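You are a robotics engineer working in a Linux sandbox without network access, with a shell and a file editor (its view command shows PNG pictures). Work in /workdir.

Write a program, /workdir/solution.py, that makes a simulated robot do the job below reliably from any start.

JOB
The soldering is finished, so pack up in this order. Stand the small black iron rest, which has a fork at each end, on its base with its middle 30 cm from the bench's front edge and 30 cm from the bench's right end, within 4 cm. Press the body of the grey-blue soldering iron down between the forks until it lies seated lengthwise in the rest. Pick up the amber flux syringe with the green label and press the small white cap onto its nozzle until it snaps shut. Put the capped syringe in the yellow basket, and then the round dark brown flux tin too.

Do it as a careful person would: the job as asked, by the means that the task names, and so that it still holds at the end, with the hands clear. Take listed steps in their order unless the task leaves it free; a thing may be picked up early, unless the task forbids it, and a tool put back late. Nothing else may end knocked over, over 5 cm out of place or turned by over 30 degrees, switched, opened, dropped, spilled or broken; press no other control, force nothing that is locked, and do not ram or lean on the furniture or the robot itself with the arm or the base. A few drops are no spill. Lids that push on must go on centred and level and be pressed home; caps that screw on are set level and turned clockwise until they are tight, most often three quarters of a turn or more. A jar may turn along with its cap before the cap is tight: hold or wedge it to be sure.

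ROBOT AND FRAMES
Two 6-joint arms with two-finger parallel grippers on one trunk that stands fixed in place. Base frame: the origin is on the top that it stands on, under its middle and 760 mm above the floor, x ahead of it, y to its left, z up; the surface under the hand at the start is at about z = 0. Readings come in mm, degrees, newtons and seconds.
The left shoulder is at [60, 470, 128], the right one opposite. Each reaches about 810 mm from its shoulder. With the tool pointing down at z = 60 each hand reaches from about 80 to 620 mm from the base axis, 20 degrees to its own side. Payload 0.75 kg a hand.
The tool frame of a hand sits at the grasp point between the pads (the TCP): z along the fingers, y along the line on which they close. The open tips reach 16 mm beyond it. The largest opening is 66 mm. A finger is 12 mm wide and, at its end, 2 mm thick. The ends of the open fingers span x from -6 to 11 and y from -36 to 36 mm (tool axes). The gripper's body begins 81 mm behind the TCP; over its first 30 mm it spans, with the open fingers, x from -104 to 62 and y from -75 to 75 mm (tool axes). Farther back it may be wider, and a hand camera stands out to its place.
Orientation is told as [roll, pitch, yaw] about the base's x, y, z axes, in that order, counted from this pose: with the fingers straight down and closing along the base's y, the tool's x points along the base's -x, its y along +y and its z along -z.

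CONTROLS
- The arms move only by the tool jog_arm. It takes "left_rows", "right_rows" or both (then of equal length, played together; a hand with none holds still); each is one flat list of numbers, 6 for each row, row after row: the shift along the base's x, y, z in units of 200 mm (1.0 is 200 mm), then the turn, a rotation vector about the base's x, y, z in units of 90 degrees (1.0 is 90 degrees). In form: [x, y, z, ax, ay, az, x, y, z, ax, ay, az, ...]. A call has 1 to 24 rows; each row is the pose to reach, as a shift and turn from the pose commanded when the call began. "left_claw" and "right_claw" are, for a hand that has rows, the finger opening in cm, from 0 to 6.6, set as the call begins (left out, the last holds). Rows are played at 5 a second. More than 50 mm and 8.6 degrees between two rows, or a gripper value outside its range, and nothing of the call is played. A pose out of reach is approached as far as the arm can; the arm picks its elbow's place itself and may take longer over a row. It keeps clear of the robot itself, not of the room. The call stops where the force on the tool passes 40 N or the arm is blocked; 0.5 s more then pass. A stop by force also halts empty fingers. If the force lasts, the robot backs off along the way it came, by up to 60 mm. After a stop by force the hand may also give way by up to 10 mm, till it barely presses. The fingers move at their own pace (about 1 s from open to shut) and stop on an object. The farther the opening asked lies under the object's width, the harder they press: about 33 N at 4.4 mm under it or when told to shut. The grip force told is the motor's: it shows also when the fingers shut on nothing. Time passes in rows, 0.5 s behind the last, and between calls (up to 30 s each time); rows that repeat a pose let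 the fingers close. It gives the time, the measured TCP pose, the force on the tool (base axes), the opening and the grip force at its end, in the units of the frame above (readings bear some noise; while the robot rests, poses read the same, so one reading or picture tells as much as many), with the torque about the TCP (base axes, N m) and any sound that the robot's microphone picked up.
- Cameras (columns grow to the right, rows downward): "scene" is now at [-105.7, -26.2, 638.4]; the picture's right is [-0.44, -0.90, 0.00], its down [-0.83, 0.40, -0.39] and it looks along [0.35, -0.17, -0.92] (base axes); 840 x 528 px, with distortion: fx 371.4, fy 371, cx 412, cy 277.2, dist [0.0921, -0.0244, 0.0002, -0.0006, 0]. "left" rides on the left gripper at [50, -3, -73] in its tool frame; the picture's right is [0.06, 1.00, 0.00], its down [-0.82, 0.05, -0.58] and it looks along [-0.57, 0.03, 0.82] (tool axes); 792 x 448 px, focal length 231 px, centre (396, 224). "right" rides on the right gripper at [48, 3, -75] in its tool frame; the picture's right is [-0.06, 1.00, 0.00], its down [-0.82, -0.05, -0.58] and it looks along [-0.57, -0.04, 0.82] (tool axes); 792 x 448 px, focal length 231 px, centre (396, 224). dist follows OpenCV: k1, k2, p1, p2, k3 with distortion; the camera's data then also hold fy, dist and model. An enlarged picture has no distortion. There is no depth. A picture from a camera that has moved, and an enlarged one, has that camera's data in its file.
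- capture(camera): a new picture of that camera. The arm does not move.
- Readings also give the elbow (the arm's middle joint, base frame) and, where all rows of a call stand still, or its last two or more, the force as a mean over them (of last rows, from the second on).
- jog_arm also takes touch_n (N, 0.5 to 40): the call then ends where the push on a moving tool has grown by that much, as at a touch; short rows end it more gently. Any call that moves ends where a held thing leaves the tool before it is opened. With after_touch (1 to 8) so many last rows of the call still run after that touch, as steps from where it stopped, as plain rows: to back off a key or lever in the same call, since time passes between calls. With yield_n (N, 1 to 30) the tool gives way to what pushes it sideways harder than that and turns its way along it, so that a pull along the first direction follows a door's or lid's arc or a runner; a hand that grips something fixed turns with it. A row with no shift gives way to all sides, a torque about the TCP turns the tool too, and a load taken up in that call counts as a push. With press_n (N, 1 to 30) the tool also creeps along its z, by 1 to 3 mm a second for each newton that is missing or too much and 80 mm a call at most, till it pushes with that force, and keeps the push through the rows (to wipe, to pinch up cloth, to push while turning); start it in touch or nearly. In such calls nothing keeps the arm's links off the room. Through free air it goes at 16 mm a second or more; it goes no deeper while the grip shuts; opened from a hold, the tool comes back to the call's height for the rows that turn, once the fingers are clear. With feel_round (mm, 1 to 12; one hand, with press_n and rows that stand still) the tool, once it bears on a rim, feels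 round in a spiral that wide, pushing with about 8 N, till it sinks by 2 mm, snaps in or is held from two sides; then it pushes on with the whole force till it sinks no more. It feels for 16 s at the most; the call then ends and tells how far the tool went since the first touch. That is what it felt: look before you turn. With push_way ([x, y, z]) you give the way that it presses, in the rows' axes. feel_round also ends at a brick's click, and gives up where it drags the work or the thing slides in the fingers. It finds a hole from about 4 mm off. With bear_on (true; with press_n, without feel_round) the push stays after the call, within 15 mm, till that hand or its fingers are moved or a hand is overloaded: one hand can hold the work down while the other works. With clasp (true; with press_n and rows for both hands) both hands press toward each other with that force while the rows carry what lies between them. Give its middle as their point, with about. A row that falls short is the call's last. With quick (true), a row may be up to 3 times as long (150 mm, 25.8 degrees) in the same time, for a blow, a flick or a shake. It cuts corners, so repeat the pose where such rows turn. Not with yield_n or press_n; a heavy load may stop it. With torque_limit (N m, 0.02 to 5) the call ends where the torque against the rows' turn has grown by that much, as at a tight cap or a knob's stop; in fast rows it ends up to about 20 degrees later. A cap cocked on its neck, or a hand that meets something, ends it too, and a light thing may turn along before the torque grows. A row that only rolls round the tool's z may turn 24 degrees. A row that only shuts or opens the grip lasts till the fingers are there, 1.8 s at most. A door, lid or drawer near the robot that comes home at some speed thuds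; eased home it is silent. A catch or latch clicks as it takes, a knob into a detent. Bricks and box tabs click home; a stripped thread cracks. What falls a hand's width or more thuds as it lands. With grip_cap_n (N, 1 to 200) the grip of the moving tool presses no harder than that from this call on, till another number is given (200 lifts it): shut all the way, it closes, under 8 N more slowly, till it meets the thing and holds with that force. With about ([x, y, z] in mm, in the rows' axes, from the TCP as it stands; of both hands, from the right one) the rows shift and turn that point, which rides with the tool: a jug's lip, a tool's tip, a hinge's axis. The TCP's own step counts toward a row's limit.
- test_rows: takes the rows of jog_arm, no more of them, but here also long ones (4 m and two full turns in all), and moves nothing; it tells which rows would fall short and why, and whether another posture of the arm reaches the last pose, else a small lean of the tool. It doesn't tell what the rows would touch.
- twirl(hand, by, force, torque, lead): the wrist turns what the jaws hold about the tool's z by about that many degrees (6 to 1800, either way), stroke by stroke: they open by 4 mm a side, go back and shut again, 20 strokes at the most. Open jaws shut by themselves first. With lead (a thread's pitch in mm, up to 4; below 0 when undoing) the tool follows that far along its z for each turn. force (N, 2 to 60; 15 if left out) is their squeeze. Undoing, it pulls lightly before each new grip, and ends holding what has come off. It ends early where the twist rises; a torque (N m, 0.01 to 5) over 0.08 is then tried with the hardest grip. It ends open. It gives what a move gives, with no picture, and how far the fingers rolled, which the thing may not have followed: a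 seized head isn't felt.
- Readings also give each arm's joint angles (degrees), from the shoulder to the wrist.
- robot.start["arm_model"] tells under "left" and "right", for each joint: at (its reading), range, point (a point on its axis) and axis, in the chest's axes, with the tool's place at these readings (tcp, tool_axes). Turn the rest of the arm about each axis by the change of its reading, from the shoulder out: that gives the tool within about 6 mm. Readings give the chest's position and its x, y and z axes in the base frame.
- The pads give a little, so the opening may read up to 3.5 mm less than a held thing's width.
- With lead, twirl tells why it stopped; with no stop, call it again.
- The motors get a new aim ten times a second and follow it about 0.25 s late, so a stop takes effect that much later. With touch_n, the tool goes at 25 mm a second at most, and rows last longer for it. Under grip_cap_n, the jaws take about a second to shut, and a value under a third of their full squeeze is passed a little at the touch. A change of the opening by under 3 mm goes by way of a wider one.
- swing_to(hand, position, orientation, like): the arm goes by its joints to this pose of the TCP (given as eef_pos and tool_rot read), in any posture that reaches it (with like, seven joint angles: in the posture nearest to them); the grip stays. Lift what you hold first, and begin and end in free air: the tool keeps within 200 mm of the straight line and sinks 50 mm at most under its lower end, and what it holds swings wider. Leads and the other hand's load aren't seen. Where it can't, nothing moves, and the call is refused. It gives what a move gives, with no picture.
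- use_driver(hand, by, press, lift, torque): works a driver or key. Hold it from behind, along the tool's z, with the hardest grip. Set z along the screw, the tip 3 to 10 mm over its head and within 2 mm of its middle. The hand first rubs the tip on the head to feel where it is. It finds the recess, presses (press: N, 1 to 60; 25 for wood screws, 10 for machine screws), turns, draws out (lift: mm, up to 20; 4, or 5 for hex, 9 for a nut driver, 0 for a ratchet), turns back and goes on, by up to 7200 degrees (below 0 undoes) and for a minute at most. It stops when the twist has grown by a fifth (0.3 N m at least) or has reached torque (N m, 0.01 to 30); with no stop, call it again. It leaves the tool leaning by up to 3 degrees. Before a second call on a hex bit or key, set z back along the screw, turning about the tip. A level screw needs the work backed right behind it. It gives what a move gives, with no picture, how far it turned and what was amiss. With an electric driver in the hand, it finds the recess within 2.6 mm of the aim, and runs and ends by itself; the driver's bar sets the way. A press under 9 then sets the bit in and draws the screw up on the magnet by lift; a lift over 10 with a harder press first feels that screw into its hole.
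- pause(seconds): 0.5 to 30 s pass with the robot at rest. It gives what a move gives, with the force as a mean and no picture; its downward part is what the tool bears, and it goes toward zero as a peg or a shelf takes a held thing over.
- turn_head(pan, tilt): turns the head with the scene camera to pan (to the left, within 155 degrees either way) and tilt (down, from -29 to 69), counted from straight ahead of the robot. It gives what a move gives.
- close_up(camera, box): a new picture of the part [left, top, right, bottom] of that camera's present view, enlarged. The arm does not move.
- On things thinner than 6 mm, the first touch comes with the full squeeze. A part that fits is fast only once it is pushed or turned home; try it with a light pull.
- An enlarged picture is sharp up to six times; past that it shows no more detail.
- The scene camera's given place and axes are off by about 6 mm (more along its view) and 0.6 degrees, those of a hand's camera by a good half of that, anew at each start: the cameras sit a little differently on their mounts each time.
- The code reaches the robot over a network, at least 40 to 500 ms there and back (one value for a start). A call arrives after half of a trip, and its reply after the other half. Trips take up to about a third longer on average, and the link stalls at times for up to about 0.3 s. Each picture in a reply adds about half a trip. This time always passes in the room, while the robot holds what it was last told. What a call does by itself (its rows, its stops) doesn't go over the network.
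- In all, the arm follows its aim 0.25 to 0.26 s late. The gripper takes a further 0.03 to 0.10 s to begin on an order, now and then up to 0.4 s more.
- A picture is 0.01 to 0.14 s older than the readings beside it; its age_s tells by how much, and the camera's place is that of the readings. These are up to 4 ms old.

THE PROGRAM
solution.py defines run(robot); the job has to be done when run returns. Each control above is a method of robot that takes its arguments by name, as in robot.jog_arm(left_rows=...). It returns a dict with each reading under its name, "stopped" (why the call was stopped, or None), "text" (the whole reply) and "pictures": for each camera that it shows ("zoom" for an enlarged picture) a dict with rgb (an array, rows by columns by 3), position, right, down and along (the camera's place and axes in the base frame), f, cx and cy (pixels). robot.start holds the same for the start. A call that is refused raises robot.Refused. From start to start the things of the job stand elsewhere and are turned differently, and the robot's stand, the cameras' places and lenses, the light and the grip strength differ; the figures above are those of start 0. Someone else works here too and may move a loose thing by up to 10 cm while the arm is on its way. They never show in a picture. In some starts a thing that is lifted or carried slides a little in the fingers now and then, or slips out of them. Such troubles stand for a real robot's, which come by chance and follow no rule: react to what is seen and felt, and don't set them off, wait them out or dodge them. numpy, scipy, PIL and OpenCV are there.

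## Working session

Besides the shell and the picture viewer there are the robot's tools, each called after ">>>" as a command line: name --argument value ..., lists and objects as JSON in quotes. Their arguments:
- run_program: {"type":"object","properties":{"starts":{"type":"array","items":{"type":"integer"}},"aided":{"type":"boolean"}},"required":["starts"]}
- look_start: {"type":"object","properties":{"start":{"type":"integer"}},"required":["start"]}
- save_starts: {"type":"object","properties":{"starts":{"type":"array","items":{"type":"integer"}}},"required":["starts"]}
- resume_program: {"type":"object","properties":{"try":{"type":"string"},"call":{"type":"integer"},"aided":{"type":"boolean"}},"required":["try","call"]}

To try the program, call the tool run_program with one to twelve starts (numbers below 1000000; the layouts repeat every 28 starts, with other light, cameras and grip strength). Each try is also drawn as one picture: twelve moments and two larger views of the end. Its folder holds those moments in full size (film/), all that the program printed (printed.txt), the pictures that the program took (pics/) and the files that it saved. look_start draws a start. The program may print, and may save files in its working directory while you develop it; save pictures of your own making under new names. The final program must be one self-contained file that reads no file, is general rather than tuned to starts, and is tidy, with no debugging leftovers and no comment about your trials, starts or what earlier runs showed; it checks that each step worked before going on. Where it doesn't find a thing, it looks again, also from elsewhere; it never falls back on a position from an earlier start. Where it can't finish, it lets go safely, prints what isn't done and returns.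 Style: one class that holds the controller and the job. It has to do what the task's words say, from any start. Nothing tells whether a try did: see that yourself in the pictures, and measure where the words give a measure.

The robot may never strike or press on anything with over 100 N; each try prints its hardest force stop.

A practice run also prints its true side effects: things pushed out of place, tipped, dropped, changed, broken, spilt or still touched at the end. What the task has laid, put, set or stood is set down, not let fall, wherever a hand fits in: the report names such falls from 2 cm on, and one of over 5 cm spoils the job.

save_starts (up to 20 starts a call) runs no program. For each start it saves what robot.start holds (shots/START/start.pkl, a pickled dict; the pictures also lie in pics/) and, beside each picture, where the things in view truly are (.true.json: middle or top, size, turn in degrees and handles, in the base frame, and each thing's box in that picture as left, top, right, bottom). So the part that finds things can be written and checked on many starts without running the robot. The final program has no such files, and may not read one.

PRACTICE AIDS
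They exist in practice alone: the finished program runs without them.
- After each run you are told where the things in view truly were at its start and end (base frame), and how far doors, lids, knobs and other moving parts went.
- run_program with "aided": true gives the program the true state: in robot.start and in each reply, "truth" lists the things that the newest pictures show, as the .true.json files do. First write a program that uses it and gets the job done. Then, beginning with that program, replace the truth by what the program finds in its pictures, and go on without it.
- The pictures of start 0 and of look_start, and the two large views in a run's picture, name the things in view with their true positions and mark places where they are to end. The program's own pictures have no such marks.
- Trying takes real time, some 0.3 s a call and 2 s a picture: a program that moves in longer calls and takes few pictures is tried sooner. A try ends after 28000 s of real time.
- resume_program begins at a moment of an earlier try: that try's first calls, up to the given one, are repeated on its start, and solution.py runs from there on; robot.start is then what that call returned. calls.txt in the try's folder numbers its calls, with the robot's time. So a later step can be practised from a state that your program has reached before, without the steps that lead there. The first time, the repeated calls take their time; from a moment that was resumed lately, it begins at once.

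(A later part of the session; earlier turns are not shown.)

```bash
cd /workdir && cat src/p2.py src/p3.py
```

```text
    # ------------------------------------------------------------------ pictures

    def make_view(self, camera, picture):
        """A picture with its lens and with its camera's pose, as told and as corrected."""
        told = self.frame(picture['position'])
        told[:3, :3] = Rotation.from_matrix(np.column_stack([picture[k] for k in ('right', 'down', 'along')])).as_matrix()
        return self.corrected({'camera': camera, 'rgb': np.asarray(picture['rgb'], np.float32), 'told': told,
                               'focal': np.array([picture['f'], picture.get('fy', picture['f'])]),
                               'centre': np.array([picture['cx'], picture['cy']]) - 0.5, 'dist': picture.get('dist')})

    def corrected(self, view):
        """Bring the pose of a camera's newest view up to date with the calibration."""
        camera = view['camera']
        view['pose'] = view['told'] @ self.mount[camera]
        if camera in SIDE:
            view['pose'] = self.correction(camera, self.arm_error[camera]) @ view['pose']
        return view

    def capture(self, camera):
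        return self.make_view(camera, self.call('capture', camera=camera)['pictures'][camera])

    def close_up(self, view, point, radius):
        """An enlarged picture of the ball round a point, by the camera that has just taken the view."""
        middle = self.project(view, point)
        half = max(radius * view['focal'][0] / self.apply(inv(view['pose']), point)[2], view['rgb'].shape[0] / 12)
        size = view['rgb'].shape[1::-1]
        middle = np.clip(middle, 0, size)
        box = np.clip([middle - half, middle + half], 0, size).round().astype(int).ravel().tolist()
        return self.make_view(view['camera'], self.call('close_up', camera=view['camera'], box=box)['pictures']['zoom'])

    def look_round(self, pan, tilt):
        if norm(np.subtract(self.state['head pan, tilt'], (pan, tilt))) > 1:
            self.call('turn_head', pan=pan, tilt=tilt)
        return self.capture('scene')

    def project(self, view, points):
        local = self.apply(inv(view['pose']), points)
        flat = local[..., :2] / np.maximum(local[..., 2:], 1)
        if view['dist'] is not None:
            k1, k2, p1, p2, k3 = view['dist']
            square = np.minimum((flat ** 2).sum(-1, keepdims=True), 3)
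            flat = (flat * (1 + square * (k1 + square * (k2 + square * k3)) + 2 * (flat @ (p2, p1))[..., None])
                    + square * (p2, p1))
        return flat * view['focal'] + view['centre']

    @staticmethod
    def within(view, pixels):
        return ((pixels > 2) & (pixels < np.subtract(view['rgb'].shape[1::-1], 3))).all(-1)

    @staticmethod
    def sample(image, pixels):
        return cv2.remap(image, pixels.astype(np.float32), None, cv2.INTER_LINEAR, borderMode=cv2.BORDER_REPLICATE)

    @staticmethod
    def blur(image, sigma):
        return cv2.GaussianBlur(np.asarray(image, np.float32), (0, 0), sigma)

    @staticmethod
    def tones(rgb):
        """Brightness, warmth and greenness, on a logarithmic scale."""
        red, green, blue = np.moveaxis(np.log(rgb + 10), -1, 0)
        return np.stack([(red + green + blue) / 3, red - blue, green - (red + blue) / 2], -1)

    def from_above(self, view, cells, screens=()):
        """The view's colours at a grid of points, and which of them it shows beside the screening things."""
        pixels = self.project(view, cells)
        free = np.ones(view['rgb'].shape[:2], np.uint8)
        for pose, parts in screens:
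            for part in parts:
                points = self.apply(pose, part['points'])
                if self.apply(inv(view['pose']), points)[:, 2].min() > 1:
                    cv2.fillConvexPoly(free, cv2.convexHull(self.project(view, points).astype(np.int32)), 0)
        free = cv2.erode(free, np.ones((9, 9)))
        return self.sample(view['rgb'], pixels), self.within(view, pixels) & (self.sample(free, pixels) > 0)

    @staticmethod
    def window(point, radius):
        """The slices of the map that lie round a point."""
        middle = np.round(point[:2] - MAP_CORNER).astype(int)
        return tuple(slice(np.clip(m - radius, 0, size - 1), max(m + radius, 1)) for m, size in zip(middle, MAP_SIZE))

    # ------------------------------------------------------------------ calibration on the wood grain

    def usual_tones(self, rgb, mask):
        return np.median(self.tones(self.blur(rgb, 1.2))[mask], axis=0) if mask.any() else 0

    def grain_of(self, view, cells, likely):
        """The wood's pattern at a grid of points on the bench, and where it is seen; 'likely' marks mostly wood."""
        rgb, shown = self.from_above(view, cells, self.scenery())
        tones = self.tones(self.blur(rgb, 1.2)) - self.usual_tones(rgb, likely & shown)
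        usual, tolerance = COLOURS['wood']
        wood = shown & (abs(tones - usual) < tolerance).all(-1)
        wood = cv2.erode(cv2.medianBlur(wood.astype(np.uint8), 5), np.ones((5, 5)))

        def smooth(image, sigma):
            return self.blur(image * wood, sigma) / (self.blur(wood, sigma) + 1e-4)

        pattern = tones[..., 0] - smooth(tones[..., 0], 6)
        return (wood * pattern / np.sqrt(smooth(pattern ** 2, 8) + 2e-5)).astype(np.float32), wood > 0

    @staticmethod
    def match_grain(cells, pattern, reference, shared, reach, stride):
        """Patches of one pattern: their places, their places in the other, and how sure each axis is."""
        half, found = 17, []
        cover = cv2.blur(shared.astype(np.float32), (2 * half + 1, 2 * half + 1))
        edge = half + reach
        for i, j in product(*(range(edge, size - edge, stride) for size in shared.shape)):
            if cover[i, j] < 0.7:
                continue
            scores = cv2.matchTemplate(reference[i - edge:i + edge + 1, j - edge:j + edge + 1],
                                       pattern[i - half:i + half + 1, j - half:j + half + 1], cv2.TM_CCORR_NORMED)
            _, best, _, (b, a) = cv2.minMaxLoc(scores)
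            if best > 0.5 and 0 < a < 2 * reach and 0 < b < 2 * reach:
                before, after = scores[(a - 1, a), (b, b - 1)], scores[(a + 1, a), (b, b + 1)]
                sharpness = 2 * best - before - after + 1e-6
                shift = np.subtract((a, b), reach) + (after - before) / (2 * sharpness)
                found.append([cells[i, j], cells[i, j] + (*shift, 0), (*np.sqrt(sharpness * 10), 0)])
        return np.reshape(found, (-1, 3, 3)).transpose(1, 0, 2)

    @staticmethod
    def on_bench(pose, rays):
        """Where rays, given in the frame of a camera with this pose, meet the bench."""
        rays = rays @ pose[:3, :3].T
        return pose[:3, 3] - rays * pose[2, 3] / rays[:, 2:]

    def calibrate_head(self):
        """Find the head camera's mount that makes its views of the bench agree, and map the grain."""
        views = [self.look_round(*head) for head in SURVEY_VIEWS]
        beside_mast = (abs(self.cells[..., 0] - 30) < 70) & (abs(abs(self.cells[..., 1]) - 200) < 120)
        mount = np.zeros(6)

        def disagreement(guess):
            poses = [view['told'] @ self.frame(guess[:3], guess[3:]) for view in views]
            gaps = [((self.on_bench(pose, rays) - self.on_bench(poses[-1], others)) * weights).ravel()
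                    for pose, (rays, others, weights) in zip(poses, pairs)]
            return np.concatenate([*gaps, guess / (25, 25, 40, 3, 3, 3)])

        for reach, scales in ((36, (8, 2, 0.5)), (5, (0.2,)), (0, ())):
            for view in views:
                view['pose'] = view['told'] @ self.frame(mount[:3], mount[3:])
            patterns, woods = zip(*(self.grain_of(view, self.cells, beside_mast) for view in views))
            pairs = []
            for view, pattern, wood in zip(views[:-1] if reach else (), patterns, woods):
                here, there, weights = self.match_grain(self.cells, pattern, patterns[-1], wood & woods[-1], reach, 18)
                pairs.append((self.apply(inv(view['pose']), here), self.apply(inv(views[-1]['pose']), there), weights))
            for scale in scales:
                mount = least_squares(disagreement, mount, loss='cauchy', f_scale=scale).x
        self.mount['scene'] = self.frame(mount[:3], mount[3:])
        self.wood = np.any(woods, axis=0)
        self.grain = (np.sum(patterns, axis=0) / np.maximum(np.sum(woods, axis=0), 1)).astype(np.float32)

    def register(self, view):
        """Correct an arm's model by the grain in its hand's view, as a Kalman filter; note in the view if that worked."""
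        hand = view['camera']
        known, mounted = self.arm_error[hand], view['told'] @ self.mount[hand]
        prior = np.linalg.cholesky(inv(self.arm_covariance[hand] + np.diag(0.08 * ARM_DOUBT) ** 2)).T
        window = self.window(view['pose'][:3, 3], 330)
        cells = self.cells[window]

        def gaps(error):
            return (self.on_bench(self.correction(hand, error) @ mounted, rays) - there) * weights

        def misfit(error, scale):
            off = gaps(error)
            off /= 0.3 * np.hypot(1, norm(off, axis=1, keepdims=True) / scale)
            return np.r_[off.ravel(), prior @ (error - known)]

        for reach, scales in ((14, (6, 2)) if known.any() else (40, (20, 6, 2)), (6, (1,)), (4, (0.5,))):
            pattern, wood = self.grain_of(self.corrected(view), cells, self.wood[window])
            here, there, weights = self.match_grain(cells, pattern, self.grain[window], wood & self.wood[window], reach, 13)
            rays = self.apply(inv(view['pose']), here)
            for scale in scales:
                solution = least_squares(misfit, self.arm_error[hand], args=(scale,))
                self.arm_error[hand] = solution.x
        view['placed'] = sum(norm(gaps(solution.x), axis=1) < 0.5) >= max(25, 0.6 * len(rays))
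        if view['placed']:
            self.arm_covariance[hand] = inv(solution.jac.T @ solution.jac)
        else:
            self.arm_error[hand] = known
        self.corrected(view)

    def look(self, hand):
        view = self.capture(hand)
        self.register(view)
        return view

    def calibrate_hand(self, view):
        """Find a hand camera's mount from the fingers in its view, then the arm's errors."""
        hand = view['camera']
        told = self.reading(hand)
        fingers = self.fingers(self.opening(hand))
        seen, quality = told, 0
        for spread in ((5, 5, 7, 0, 0, 0), (2, 2, 2, 0.2, 0.2, 0.2)):
            seen, quality = self.fit(fingers[:2], seen, [{**view, 'pose': view['told']}], spread, [(seen, fingers[2:])])
        if quality > 0.6:
            self.mount[hand] = inv(view['told']) @ told @ inv(seen) @ view['told']
            self.register(view)

    # ------------------------------------------------------------------ fitting outlines

    def hidden(self, eye, points, pose, part, margin):
        """Which points have a convex part, grown by margin, between them and the eye."""
        planes, local = part['planes'], inv(pose)
        start = self.apply(local, eye) @ planes[:, :3].T + planes[:, 3] - margin
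        end = self.apply(local, points) @ planes[:, :3].T + planes[:, 3] - margin
        crossing = start / np.where(start == end, 1e-9, start - end)
        enters = np.where(end <= start, crossing, 0).max(1).clip(0)
        return enters < np.where(end > start, crossing, 1).min(1).clip(None, 1)

    def outline(self, parts, pose, view, screens):
        """Points on the visible outlines of the parts, and the outlines' normals in the picture."""
        points, normals = [], []
        spacing = norm(np.ptp(np.vstack([part['points'] for part in parts]), axis=0)) ** 0.5 / 7
        for part in parts:
            corners = self.apply(pose, part['points'])
            ring = corners[cv2.convexHull(self.project(view, corners).astype(np.float32), returnPoints=False).ravel()]
            ring = np.vstack([ring, ring[0]])
            run = np.r_[0, np.cumsum(norm(np.diff(ring, axis=0), axis=1))]
            marks = np.arange(spacing / 2, run[-1], spacing)
            points.append(np.column_stack([np.interp(marks, run, column) for column in ring.T]))
            along = np.diff(self.project(view, ring), axis=0)[np.searchsorted(run, marks) - 1]
            normals.append(along[:, ::-1] * (1, -1) / (norm(along, axis=1, keepdims=True) + 1e-9))
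        points, normals = np.vstack(points), np.vstack(normals)
        visible = self.within(view, self.project(view, points))
        for place, screen, margin in [(pose, parts, -0.2), *((*screen, 0.7) for screen in screens)]:
            for part in screen:
                visible &= ~self.hidden(view['pose'][:3, 3], points, place, part, margin)
        return points[visible], normals[visible]

    def edge_profiles(self, points, normals, pose, view, reach, tolerance):
        """For each outline point: how edge-like the view is along its normal, and how a change of pose moves it."""
        scale = view['focal'][0] / np.median(self.apply(inv(view['pose']), points)[:, 2])
        step = max(0.5, 0.12 * scale)
        count = int(min(reach * scale / step, 300)) + 6
        pixels = self.project(view, points)
        lines = pixels[:, None] + normals[:, None] * step * np.arange(-count, count + 1)[:, None]
        sideways = normals[:, None, ::-1] * (2 * step, -2 * step)
        image = self.blur(view['rgb'], 1.2 * step)
        tones = self.tones(np.mean([self.sample(image, lines + k * sideways) for k in (-1, 0, 1)], axis=0))
        change = np.pad(norm((tones[:, 4:] - tones[:, :-4]) * (1, 1.25, 2.5), axis=2), ((0, 0), (2, 2)))
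        peaks = (change >= cv2.dilate(change, np.ones((1, 5)))) * change ** 3 / (change ** 3 + 0.09 ** 3)
        width = max(tolerance * scale / step, 1.8)
        profiles = np.max([np.roll(peaks, k, axis=1) * np.exp(-0.5 * (k / width) ** 2)
                           for k in range(-int(2.5 * width), int(2.5 * width) + 1)], axis=0)
        profiles[:, (0, -1)] = 0
        local = self.apply(inv(pose), points)
        slopes = [((self.project(view, self.apply(pose @ self.frame(d[:3], d[3:]), local)) - pixels) * normals).sum(1)
                  for d in np.eye(6) * 0.1]
        return profiles.astype(np.float32), np.array(slopes) / (0.1 * step)

    def fit(self, parts, pose, views, spread, screens):
        """The pose near a guess at which the parts' outlines lie on edges, and the share of them that does.

        The spread tells how far the guess may be off, as shifts and turns along the guess's own axes.
        """
        guess, spread, total, quality = pose, np.array(spread, float), np.zeros(6), 0.0
        for share, tolerance in ((1, 1.0), (0.4, 0.6), (0.15, 0.4)):
            reach = 3 + 3 * share * spread.max()
            outlines = [self.outline(parts, pose, view, screens) for view in views]
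            evidence = [self.edge_profiles(points, normals, pose, view, reach, tolerance)
                        for view, (points, normals) in zip(views, outlines) if len(points)]
            count = sum(len(profiles) for profiles, _ in evidence)
            if count < 12:
                return guess, 0.0
            mean, scatter = np.zeros(6), np.diag(spread * share)
            for _ in range(7):
                tries = mean + self.random.normal(size=(1200, len(scatter))) @ scatter
                scores = sum(self.sample(profiles, np.dstack(np.broadcast_arrays(
                    tries @ slopes + profiles.shape[1] // 2, np.arange(len(profiles))))).sum(1)
                    for profiles, slopes in evidence) / count
                best = np.argsort(0.004 * (((total + tries) / (spread + 1e-9)) ** 2).sum(1) - scores)[:40]
                mean, quality = tries[best[:5]].mean(0), scores[best[0]]
                scatter = (tries[best] - mean) / np.sqrt(len(best))
            total += mean
            pose = guess @ self.frame(total[:3], total[3:])
        return pose, float(quality)

    @staticmethod
    def best(fits):
        return max(fits, key=lambda found: found[1])

    # ------------------------------------------------------------------ finding things

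    def likeness(self, view, height, colour):
        """How much every second cell of the map, raised to a height, has a colour: from 0 to 1."""
        cells, hands = self.cells[::2, ::2], self.scenery(*self.places)
        rgb, shown = self.from_above(view, cells, hands)
        wood = self.usual_tones(rgb, self.wood[::2, ::2] & shown)
        rgb, shown = self.from_above(view, cells + (0, 0, height), hands)
        usual, tolerance = COLOURS[colour]
        off = (self.tones(self.blur(rgb, 1.2)) - wood - usual) / tolerance
        return (shown / (1 + np.square(np.square(off)).sum(-1))).astype(np.float32)

    def candidates(self, name, view):
        """Up to five poses on the bench at which the view has the colours of a thing, each with a score."""
        middle, top, radius, least, patches = LOOKS[name]
        cells = self.cells[::2, ::2]
        reach = int(max(np.hypot(high, half) for _, _, high, half in patches) / 2) + 8
        offsets = 2.0 * np.moveaxis(np.mgrid[-reach:reach + 1, -reach:reach + 1, :1], 0, -1)[:, :, 0]
        yaws = np.arange(0, 360, 360 if name in ROUND else 7.5)
        scores = np.zeros((len(yaws), *cells.shape[:2]), np.float32)
        for colour, low, high, half in patches:
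            likeness = self.likeness(view, top, colour)
            for score, yaw in zip(scores, yaws):
                x, y, _ = np.moveaxis(self.apply(self.frame(turn=(0, 0, -yaw)), offsets), -1, 0)
                beyond = norm((np.array([low - x, x - high, abs(y) - half]) + radius).clip(0), axis=0) - radius
                patch, border = abs(beyond + 7) <= 7, abs(beyond - 8) < 5
                score += cv2.filter2D(likeness, -1, patch / patch.sum() - border / border.sum()) / len(patches)
        scores *= (self.apply(inv(self.corner), cells)[..., :2] > 0).all(-1)
        if name == 'cap':
            scores *= self.blur(self.wood[::2, ::2], 12) > 0.25
        found = []
        for _ in range(5):
            turn, i, j = np.unravel_index(scores.argmax(), scores.shape)
            if scores[turn, i, j] > least:
                found.append((self.frame(cells[i, j] + (0, 0, middle), (0, 0, yaws[turn])), scores[turn, i, j]))
            scores[:, norm(cells - cells[i, j], axis=-1) < 1.5 * reach] = 0
        return found

    def measure(self, name, pose, views, doubt):
        """Fit a thing that lies on the bench, its place known to 'doubt' mm."""
        spread = (doubt, doubt, 0, 0, 0, 0 if name in ROUND else doubt)
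        return self.fit(self.shapes[name], pose, views, spread, self.scenery(name))

    def enlarge(self, view, name, pose):
        size = max(norm(part['points'], axis=1).max() for part in self.shapes[name])
        return self.close_up(view, pose[:3, 3], size + 10)

    def spot(self, name, view):
        """Say if a new view shows a thing on the bench, and note its place."""
        fits = [(*self.measure(name, pose @ self.frame(turn=(0, 0, flip)), [view], 4), score)
                for pose, score in self.candidates(name, view) for flip in (0, 180)
                if all(self.gap(place, parts, pose[None, :3, 3]) > 2 for place, parts in self.scenery(name))]
        if not fits:
            return False
        pose = max(fits, key=lambda found: found[1] + found[2])[0]
        detail = self.enlarge(view, name, pose)
        pose, quality = self.best(self.measure(name, pose @ self.frame(turn=(0, 0, flip)), [detail], 3) for flip in (0, 180))
        if quality > 0.45:
            self.places[name] = pose
        return quality > 0.45

    def find(self, name):
        return any(self.spot(name, self.look_round(*head)) for head in SEARCH_VIEWS)

    def seek(self, name):
        """Look from the empty hands for a thing that the head has not found."""
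        for hand, x in product(SIDE, (100, 300)):
            if name not in self.places and not self.loads[hand]:
                self.travel(hand, self.pointing_down((x, -170 * SIDE[hand], 180), 180 + 60 * SIDE[hand]))
                self.spot(name, self.look(hand))
                self.park(hand)
        self.require(name in self.places, f'the {name} cannot be found')

    def confirm(self, name, pose):
        """Say if the head camera sees a thing at about this pose, and note its place."""
        pose, quality = self.measure(name, pose, [self.enlarge(self.look_round(*SEARCH_VIEWS[0]), name, pose)], 3)
        if quality > 0.45:
            self.places[name] = pose
        return quality > 0.45

    def find_corner(self):
        """The pose of the bench's front right corner, with x leading away from the front edge."""
        wood = self.cells[self.wood]
        white = self.likeness(self.look_round(*SEARCH_VIEWS[0]), 0, 'white') > 0.2
        top = self.cells[self.wood | white.repeat(2, axis=0).repeat(2, axis=1)]
        marks = np.arange(-700, 0, 3)

        def longest_edge(points, yaw):
            counts = np.histogram(points @ self.frame(turn=(0, 0, yaw))[:3, 0], marks)[0]
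            rises = counts[2:] - counts[:-2]
            return rises.max(), marks[rises.argmax() + 1], yaw

        _, front, yaw = max(longest_edge(wood, yaw) for yaw in np.arange(-20, 20.1, 0.5))
        _, end, _ = longest_edge(top, yaw + 90)
        return self.frame(turn=(0, 0, yaw)) @ self.frame((front, end, 0))

    def map_pile(self, views):
        """Points, in the basket's frame, on whatever all views show to lie across its rim."""
        level, cells = RIM_HEIGHT + 6, self.apply(inv(self.places['basket']), self.cells[::2, ::2])
        beyond = self.outside(self.shapes['basket'][-1], cells + (0, 0, RIM_HEIGHT))
        pile = beyond < 45
        for view in views:
            rgb, shown = self.from_above(view, self.cells[::2, ::2] + (0, 0, level), self.scenery(*self.places))
            yellowness = (rgb[..., :2].min(-1) - rgb[..., 2]) * shown
            bench = (self.likeness(view, level, 'wood') + self.likeness(view, level, 'white') > 0.4) & (beyond > 1)
            blocked = (yellowness < 0.5 * np.percentile(yellowness[beyond < 1], 90)) & ~bench & shown & (beyond < 45)
            labels = cv2.connectedComponents(blocked.astype(np.uint8))[1]
            large = blocked & (np.bincount(labels.ravel())[labels] > 60)
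            pile &= ~shown | (cv2.morphologyEx(large.astype(np.uint8), cv2.MORPH_CLOSE, np.ones((5, 5))) > 0)
        broad = cv2.morphologyEx(pile.astype(np.uint8), cv2.MORPH_OPEN, np.ones((15, 15))) > 0
        return np.vstack([cells[pile] + (0, 0, RIM_HEIGHT), cells[pile] + (0, 0, (RIM_HEIGHT + PILE_HEIGHT) / 2),
                          cells[broad] + (0, 0, PILE_HEIGHT)])

    def map_bare(self):
        """The cells of the bench that hold nothing, or just the things of the job."""
        view = self.look_round(*SEARCH_VIEWS[0])
        things = [(pose, self.shapes[name]) for name, pose in self.places.items() if name in WIDTH]
        covered = self.from_above(view, self.cells)[1] & ~self.from_above(view, self.cells, things)[1]
        bare = cv2.morphologyEx((self.wood | covered).astype(np.uint8), cv2.MORPH_CLOSE, np.ones((15, 15)))
        return bare * (self.apply(inv(self.corner), self.cells)[..., :2] > 20).all(-1)

    def spots(self, radius, near):
        """Points with that much bare bench round them, those near a pose first."""
        spots = self.cells[::25, ::25][cv2.distanceTransform(self.bare, cv2.DIST_L2, 3)[::25, ::25] > radius]
        return spots[norm(spots - near[:3, 3], axis=1).argsort()]
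```

```bash
cd /workdir && cat src/p4.py src/p5.py
```

```text
    # ------------------------------------------------------------------ planning

    def obstacles(self, *skip):
        """Points on all but the things and hands to skip; a fence keeps the arms before the mast and off their bases."""
        items = [(np.eye(4), self.shapes['fence']), *self.scenery(*skip)]
        for hand in (hand for hand in SIDE if hand not in skip):
            items += zip(self.links(hand, self.solve(hand, self.pose(hand))), (self.shapes['forearm'], self.shapes['wrist']))
        return np.vstack([self.apply(self.places['basket'], self.pile), *(self.apply(pose, self.skin(parts)) for pose, parts in items)])

    def hand_shape(self, opening, loads):
        held = [part for name, pose in loads.items() for part in self.moved(pose, self.shapes[name])]
        return [*self.fingers(opening), *self.shapes['wrist'], *held]

    def lowest(self, pose, parts):
        return min(self.apply(pose, part['points'])[:, 2].min() for part in parts)

    def clearance(self, hand, pose, parts, obstacles):
        """The room that the forearm and the hand, made of these parts, have at a pose."""
        if any(norm(self.step_to(pose, barred)) < 12 for barred in self.barred):
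            return 0
        forearm = self.links(hand, self.solve(hand, pose))[0]
        return min(self.lowest(pose, self.shapes['wrist']), self.gap(pose, parts, obstacles),
                   self.gap(forearm, self.shapes['forearm'], obstacles))

    def easiest(self, options, least=0.1):
        """The choice that leaves joints and hands the most room, early ones preferred; None if none has the least share.

        Each option is a choice and its stations; a station is what clearance() takes.
        """
        best = None
        for choice, stations in options:
            ease = 1
            for hand, pose, *_ in stations:
                if ease > least:
                    ease = min(ease, self.joint_room(hand, pose))
            for station in stations:
                if ease > least:
                    ease = min(ease, self.clearance(*station) / SAFE_GAP)
            if ease > least:
                best, least = choice, ease + 0.1
            if least >= 1:
                break
        return best

    def nearest_first(self, options):
        """Options in the order of how high their first two stations are, and how far joints and loads have to move."""
        poses = {hand: self.pose(hand) for hand in SIDE}
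        joints = {hand: self.solve(hand, poses[hand]) for hand in SIDE}

        def effort(hand, pose, *_):
            carried = len(self.loads[hand]) * norm(pose[:3, 3] - poses[hand][:3, 3])
            return norm(self.solve(hand, pose) - joints[hand]) + pose[2, 3] + 0.5 * carried

        return sorted(options, key=lambda option: sum(effort(*station) for station in option[1][:2]))

    @staticmethod
    def eased(count):
        """Shares of a way that takes 'count' steps at full pace, with a gentle start and end."""
        paces = np.convolve(np.ones(int(count) + 1), (1, 1, 1, 0.3))
        return np.cumsum(paces) / paces.sum()

    def arc(self, hand, start, end):
        """Poses close together on the way from one set of joint angles to another."""
        poses = [self.links(hand, joints)[1] for joints in np.linspace(start, end, 11)]
        steps = np.array([self.step_to(*pair) for pair in zip(poses, poses[1:])])
        count = 10 * max(norm(steps[:, :3], axis=1).max() / 28, norm(steps[:, 3:], axis=1).max() / 6.5)
        return [self.links(hand, start + share * (end - start))[1] for share in self.eased(count)]

    def detours(self, hand, start, end):
        """Ways between two poses, as sets of joint angles: lifted, drawn inward or through chance points; short and low first."""
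        low, high = np.array([JOINT_LOW + 3, JOINT_HIGH - 3]) + self.arm_error[hand][:6]

        def way(lift, pull):
            corners = []
            for pose in (start, end):
                inward = (SHOULDER[hand] - pose[:3, 3])[:2]
                rise = max(0, min(start[2, 3], end[2, 3]) + lift - pose[2, 3])
                corners.append(self.solve(hand, self.frame((*inward * pull / norm(inward), rise)) @ pose).clip(low, high))
            return np.array([self.solve(hand, start), *corners, self.solve(hand, end)])

        def bent(joints):
            joints = np.insert(joints, 2, self.random.uniform(joints[1:3].min(0), joints[1:3].max(0)), axis=0)
            for corner, size in zip(joints[1:4], self.random.uniform((0, 0.7, 0), 1)):
                pose = self.stepped(self.links(hand, corner)[1], size * self.random.normal(0, (35, 35, 15, 10, 10, 15)))
                corner[:] = self.solve(hand, pose).clip(low, high)
            return joints

        def effort(joints):
            joints = np.linspace(joints[:-1], joints[1:], 4, axis=1).reshape(-1, 6)
            tips = np.array([self.links(hand, angles)[1][:3, 3] for angles in joints])
            return norm(np.diff(np.hstack([tips, joints]), axis=0), axis=1).sum() + 3 * tips[:, 2].max()

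        ways = [way(lift, pull) for lift, pull in product(range(0, 251, 25), (0, 50, 100, 160))]
        yield from ways[:12:4]
        for count in (10, 20, 40):
            yield from sorted(ways + [bent(joints) for joints in ways[4:32] * count], key=effort)

    def route(self, hand, end, parts):
        """The first clear way to a pose, as legs of poses; it may come close to things only near its ends."""
        start, obstacles = self.pose(hand), self.obstacles(hand)

        def room(pose):
            return min(self.clearance(hand, pose, parts, obstacles), self.lowest(pose, parts))

        def spare(pose):
            return room(pose) - min(1.3 * SAFE_GAP, *(gap - 2 + 0.15 * norm(pose[:3, 3] - point) for point, gap in ends))

        ends, best, best_spare = [(pose[:3, 3], room(pose)) for pose in (start, end)], None, -SAFE_GAP
        for way in self.detours(hand, start, end):
            legs = [self.arc(hand, *pair) for pair in zip(way, way[1:]) if not np.allclose(*pair, atol=0.05)]
            least = 0
            for pose in (pose for leg in legs for pose in leg):
                if least > best_spare:
                    least = min(least, spare(pose))
            if least > best_spare:
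                best, best_spare = legs, least + 3
            if best_spare >= 0:
                break
        if best is None:
            self.barred.append(end)
        self.require(best is not None, f'the {hand} hand has no clear way')
        return best

    # ------------------------------------------------------------------ moving

    def drive(self, hand, aims, **options):
        """Command sets of joint angles that lie close together, and wait for the arm."""
        last = self.joints(hand) + self.lead[hand]
        for first in range(0, len(aims), 21):
            start, *ends = (self.links(hand, joints)[1] @ self.frame(-TCP_TO_TIPS) for joints in (last, *aims[first:first + 21]))
            rows = np.array([self.step_to(start, end) for end in (*ends, ends[-1], ends[-1])]) / (200, 200, 200, 90, 90, 90)
            stopped = self.call('jog_arm', **{f'{hand}_rows': rows.ravel().tolist()}, **options)['stopped']
            self.lead[hand] = np.zeros(6)
            self.require(not stopped, f'the {hand} arm was stopped: {stopped}')
            last = aims[first:first + 21][-1]
        self.lead[hand] = last - self.joints(hand)

    @staticmethod
    def dead_band(joints):
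        """The least and the greatest lead of each joint's command at which friction holds the joint still."""
        shoulder, forearm = np.radians(np.cumsum(joints[1:3]))
        reach = (UPPER_ARM @ (np.cos(shoulder), 0, np.sin(shoulder)) + FOREARM * np.sin(forearm)) / 1000
        sag = np.array([0, 1.25 - 4.3 * reach, 0.1 - 1.4 * reach, 0, 0, 0])
        friction = np.array([0.1, 0.25 + 1.9 * reach, 0.42, 0.22, 0.26, 0.05])
        return sag - friction, sag + friction

    def follow(self, hand, poses):
        """Move through poses that lie close together, leading each joint by its sag and friction."""
        path = np.array([self.motors(hand, pose) for pose in (self.pose(hand), *poses)])
        path += self.joints(hand) - path[0]
        leads = [np.clip(self.lead[hand], *self.dead_band(path[0]))]
        for before, joints in zip(path, path[1:]):
            leads.append(np.clip(leads[-1] + 12 * (joints - before), *self.dead_band(joints)))
        self.lead[hand] = leads[0]
        self.drive(hand, path[1:] + leads[1:])
        self.lead[hand] = np.where(np.ptp(path, axis=0) > 0.5, leads[-1], self.lead[hand])

    def slide(self, hand, end, stride=10):
        """Move straight to a pose."""
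        start = self.pose(hand)
        step = self.step_to(start, end)
        count = max(norm(step[:3]) / stride, norm(step[3:]) / 4)
        self.follow(hand, [self.stepped(start, share * step) for share in self.eased(count)])

    def settle(self, hand, pose, tolerance=1.0):
        """Move straight to a pose, and make up for what the soft joints leave undone."""
        for _ in range(4):
            error = self.step_to(self.pose(hand), pose)
            if norm(error[:3] / tolerance) < 1 and norm(error[3:]) < 2:
                return
            self.slide(hand, pose)
            arrived = norm(self.step_to(self.pose(hand), pose)[:3]) < 13
            if not arrived:
                self.barred.append(pose)
            self.require(arrived, f'the {hand} hand is held up')

    def press(self, hand, force):
        """Press straight down on what the hand or its load touches, with about this many newtons, and ease off."""
        joints = self.joints(hand)
        heights = np.array([self.links(hand, joints + turn)[1][2, 3] for turn in np.eye(7, 6) * 0.1])
        levers = (heights[-1] - heights[:-1]) / np.radians(0.1) / 1000
        start = joints + self.lead[hand]
        self.drive(hand, np.linspace(start, start + force * levers / STIFFNESS, 6)[1:])
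        joints = self.joints(hand)
        self.drive(hand, joints + np.linspace(self.lead[hand], np.mean(self.dead_band(joints), axis=0), 4)[1:])

    def feel_round(self, hand, force):
        """Press the load down while feeling for its seat."""
        self.call('jog_arm', **{f'{hand}_rows': [0] * 36}, press_n=force, feel_round=4)
        self.lead[hand] = np.zeros(6)

    def travel(self, hand, pose):
        """Move by a clear way to a pose, which is where the hand returns to after any trouble close by."""
        self.retreat.pop(hand, None)
        for leg in self.route(hand, pose, self.hand_shape(self.opening(hand), self.loads[hand])):
            self.follow(hand, leg)
        self.retreat[hand] = pose

    def back_off(self, hand, pose):
        self.retreat.pop(hand, None)
        self.slide(hand, pose)

    def set_claw(self, hand, opening):
        self.drive(hand, [self.joints(hand) + self.lead[hand]], **{f'{hand}_claw': min(opening, 66) / 10})

    def park(self, hand):
        """Take a hand out of the way of the other and of the head camera; a load stays low over the bare bench."""
        pose = self.pointing_down(SHOULDER[hand] + (170, 110 * SIDE[hand], 50), 180 + 33 * SIDE[hand])
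        if self.loads[hand]:
            parts, obstacles = self.hand_shape(self.opening(hand), self.loads[hand]), self.obstacles(hand)
            spots = sorted(self.spots(25, self.pose(hand)), key=lambda spot: -min(norm(spot - SHOULDER[hand] * (1, -1, 0)), 830))
            height = CARRY - self.lowest(self.pointing_down((0, 0, 0), 0), parts)
            poses = (self.pointing_down(spot + (0, 0, height), 120 * SIDE[hand] + turn) for spot in spots for turn in TURNS[:13])
            pose = self.easiest((pose, [(hand, pose, parts, obstacles)]) for pose in poses)
            self.require(pose is not None, f'there is no room for the {hand} hand to wait')
        if norm(self.step_to(self.pose(hand), pose)) > SAFE_GAP:
            self.travel(hand, pose)

    @staticmethod
    def require(condition, trouble):
        if not condition:
            raise RuntimeError(trouble)

    # ------------------------------------------------------------------ picking up and setting down

    def grips(self, name, pitches=(0, 7, -7, 15, -15), leans=(0,), shifts=(0,)):
        """Hand poses in a thing's own frame that take it off the bench; they pitch about the line on which they close."""
        grips = []
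        for lean, pitch, shift, yaw in product(leans, pitches, shifts, range(0, 360, 15 if name in ROUND else 180)):
            grip = self.pointing_down(np.add(GRIP_POINT[name], (shift, 0, 0)), yaw, pitch) @ self.frame(turn=(lean, 0, 0))
            dip = grip[2, 3] - self.lowest(grip, self.fingers(OPENING[name]))
            grips.append(self.raised(grip, max(0, dip - 1.8)))
        return grips

    def stations(self, hand, name, loads, *skip):
        """A function that gives the stations of a hand that comes down to a pose to take or leave a thing."""
        obstacles, parts = self.obstacles(hand, name, *skip), self.hand_shape(OPENING[name], loads)
        return lambda pose: [(hand, self.raised(pose, height), parts, obstacles) for height in (0, HOVER)]

    def choose_grip(self, hand, name, grips, least):
        stations = self.stations(hand, name, {}, *(each for each in SIDE if not self.loads[each]))
        return self.easiest(((grip, stations(self.places[name] @ grip)) for grip in grips), least)

    def remeasure(self, name, view):
        """Measure a thing from close by, and make sure that it is still there."""
        spread = (3, 3, 1 if view['placed'] and name != 'rest' else 3, 0.3, 0.3, 0 if name in ROUND else 2)
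        pose, quality = self.fit(self.shapes[name], self.places[name], [view], spread, self.scenery(name))
        self.require(quality > 0.4, f'the {name} is not where it was')
        self.places[name] = pose

    def measure_load(self, name, view):
        """Measure how a thing lies in the hand that took the view, more widely if it has slid; say if that worked."""
        hand = view['camera']
        pose, parts, screens = self.pose(hand), self.moved(self.loads[hand][name], self.shapes[name]), self.scenery(name)
        spread = np.array((2, 1.5, 1, 0, 0, 0) if name == 'cap' else (3, 1.5, 2, 2, 4, 2))
        seen, quality = self.fit(parts, pose, [view], spread, screens)
        if quality < 0.6:
            guesses = [pose @ self.frame((x, 0, z), (0, turn, 0)) for x, z, turn in product((0, -7, 7), (0, 4), (0, -15, 15))]
            slid, better = self.best(self.fit(parts, guess, [view], spread, screens) for guess in guesses)
            seen, quality = self.best([(seen, quality), (slid, better - 0.1)])
        if quality > 0.35:
            self.loads[hand][name] = inv(pose) @ seen @ self.loads[hand][name]
        return quality > 0.35

    def check_load(self, name, view):
        self.require(self.measure_load(name, view), f'the {name} is not in the hand as it was')

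    def grasp(self, hand, width):
        """Shut the fingers; unless they meet something of about this width, open them again."""
        opening = self.opening(hand)
        self.set_claw(hand, 0)
        holding = abs(self.opening(hand) - width + 1) < 5
        if not holding:
            self.set_claw(hand, opening)
        self.require(holding, f'the {hand} hand missed its grip')

    def pick(self, hand, name, grip):
        for other in SIDE:
            if other != hand and not self.loads[other]:
                self.park(other)
        self.set_claw(hand, OPENING[name])
        self.travel(hand, self.raised(self.places[name] @ grip, HOVER))
        self.remeasure(name, self.look(hand))
        self.settle(hand, self.raised(self.places[name] @ grip, 22), 2.5)
        self.remeasure(name, self.look(hand))
        self.settle(hand, self.places[name] @ grip, (2, 2, 0.9))
        self.grasp(hand, WIDTH[name])
        self.loads[hand][name] = inv(self.pose(hand)) @ self.places.pop(name)
        self.slide(hand, self.raised(self.pose(hand), CARRY))
        self.check_load(name, self.look(hand))

    def aim(self, hand, name, goal, height=0):
        """The pose at which a hand holds its load that high over a goal."""
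        return self.raised(goal, height) @ inv(self.loads[hand][name])

    def set_down(self, hand, name, goal):
        """Carry a load to a pose on the bench and let it touch there."""
        self.travel(hand, self.aim(hand, name, goal, CARRY))
        self.measure_load(name, self.look(hand))
        self.settle(hand, self.aim(hand, name, goal, 8), 3)
        self.slide(hand, self.aim(hand, name, goal, -1), 4)
        self.press(hand, 2)

    def let_go(self, hand, name):
        """Open the hand, lift it off its load and see that the load stays."""
        self.places[name] = self.held(hand, name)
        self.loads[hand].clear()
        self.set_claw(hand, OPENING[name])
        self.back_off(hand, self.raised(self.pose(hand), HOVER))
        self.remeasure(name, self.look(hand))

    def lay_aside(self, hand, taker='right', grips=()):
        """Lay what a hand holds on a free spot near by, where the taker can use one of the grips, if any are given."""
        for name in list(self.loads[hand]):
            own, takers = self.stations(hand, name, self.loads[hand]), self.stations(taker, name, {}, hand)
            heading = self.heading(self.pointing_down((0, 0, 0), self.heading(self.pose(hand))) @ self.loads[hand][name])
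            goals = (self.frame(spot + (0, 0, LOOKS[name][0]), (0, 0, heading + turn))
                     for spot in self.spots(50, self.pose(hand)) for turn in TURNS[:13])
            goal = self.easiest((goal, own(self.aim(hand, name, goal)) + further)
                                for goal in goals for further in [takers(goal @ grip) for grip in grips] or [[]])
            self.require(goal is not None, f'there is no room to lay the {name} down')
            self.set_down(hand, name, goal)
            self.let_go(hand, name)
            self.park(hand)

    def take(self, hand, name, grips):
        self.make_handy(hand, name, grips)
        grip = self.choose_grip(hand, name, grips, 0.1)
        self.require(grip is not None, f'there is no way to take the {name}')
        self.pick(hand, name, grip)

    def make_handy(self, taker, name, grips):
        """Find a thing; if the taker has too little room for the grips, move the thing by any hand and any grip."""
        self.seek(name)
        if self.choose_grip(taker, name, grips, 0.4) is None:
            if name in ('iron', 'syringe'):
                choices = self.grips(name, leans=LEANS, shifts=(0, -20, 20))
            else:
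                choices = self.grips(name, pitches=(0, 7, -7, 15, -15, 30, -30))
            for hand in (hand for hand in SIDE if not self.loads[hand]):
                grip = self.choose_grip(hand, name, choices, 0.3)
                if grip is not None:
                    self.pick(hand, name, grip)
                    self.lay_aside(hand, taker, [grip for grip in grips if np.isclose(grip[2, 2], grips[0][2, 2])])
                    return

    def hand_over(self, name, grips, width):
        """Pass a thing from the right hand to the left, which takes it across that width with one of the grips."""
        giver, laden = self.hand_shape(OPENING[name], {}), self.hand_shape(OPENING[name], self.loads['right'])
        taker, obstacles, pairs = self.hand_shape(width + PLAY, {}), self.obstacles(*SIDE), []
        for grip in grips:
            other = self.loads['right'][name] @ grip
            if self.gap(other, taker, self.skin(giver)) > SAFE_GAP / 2:
                between = np.eye(4)
                between[:3, :3] = Rotation.align_vectors([(0, 0, 1), other[:3, 2]], [(1, 0, 1), (-1, 0, 1)])[0].as_matrix()
                pairs.append((grip, inv(between), inv(between) @ other))

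        def options():
            for height, spot, yaw in product((40, 70, 100, 150), self.spots(40, self.frame((150, 0, 0)))[:150:2], range(0, 181, 20)):
                middle = self.pointing_down(spot + (0, 0, height), yaw)
                for grip, right, left in ((grip, middle @ right, middle @ left) for grip, right, left in pairs):
                    yield (grip, right), [('left', left, taker, obstacles), ('right', right, laden, obstacles),
                                          ('left', self.backed(left), taker, obstacles), ('right', self.backed(right), giver, obstacles)]

        plan = self.easiest(self.nearest_first(options()))
        self.require(plan, f'there is no room to hand the {name} over')
        grip, pose = plan
        self.set_claw('left', width + PLAY)
        self.travel('right', pose)
        self.travel('left', self.backed(self.held('right', name) @ grip))
        self.check_load(name, self.look('right'))
        self.look('left')
        self.settle('left', self.held('right', name) @ grip, 1.5)
        self.grasp('left', width)
        self.loads['left'][name] = inv(self.pose('left')) @ self.held('right', name)
        self.loads['right'].clear()
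        self.set_claw('right', OPENING[name])
        self.back_off('right', self.backed(self.pose('right')))
        self.park('right')
```

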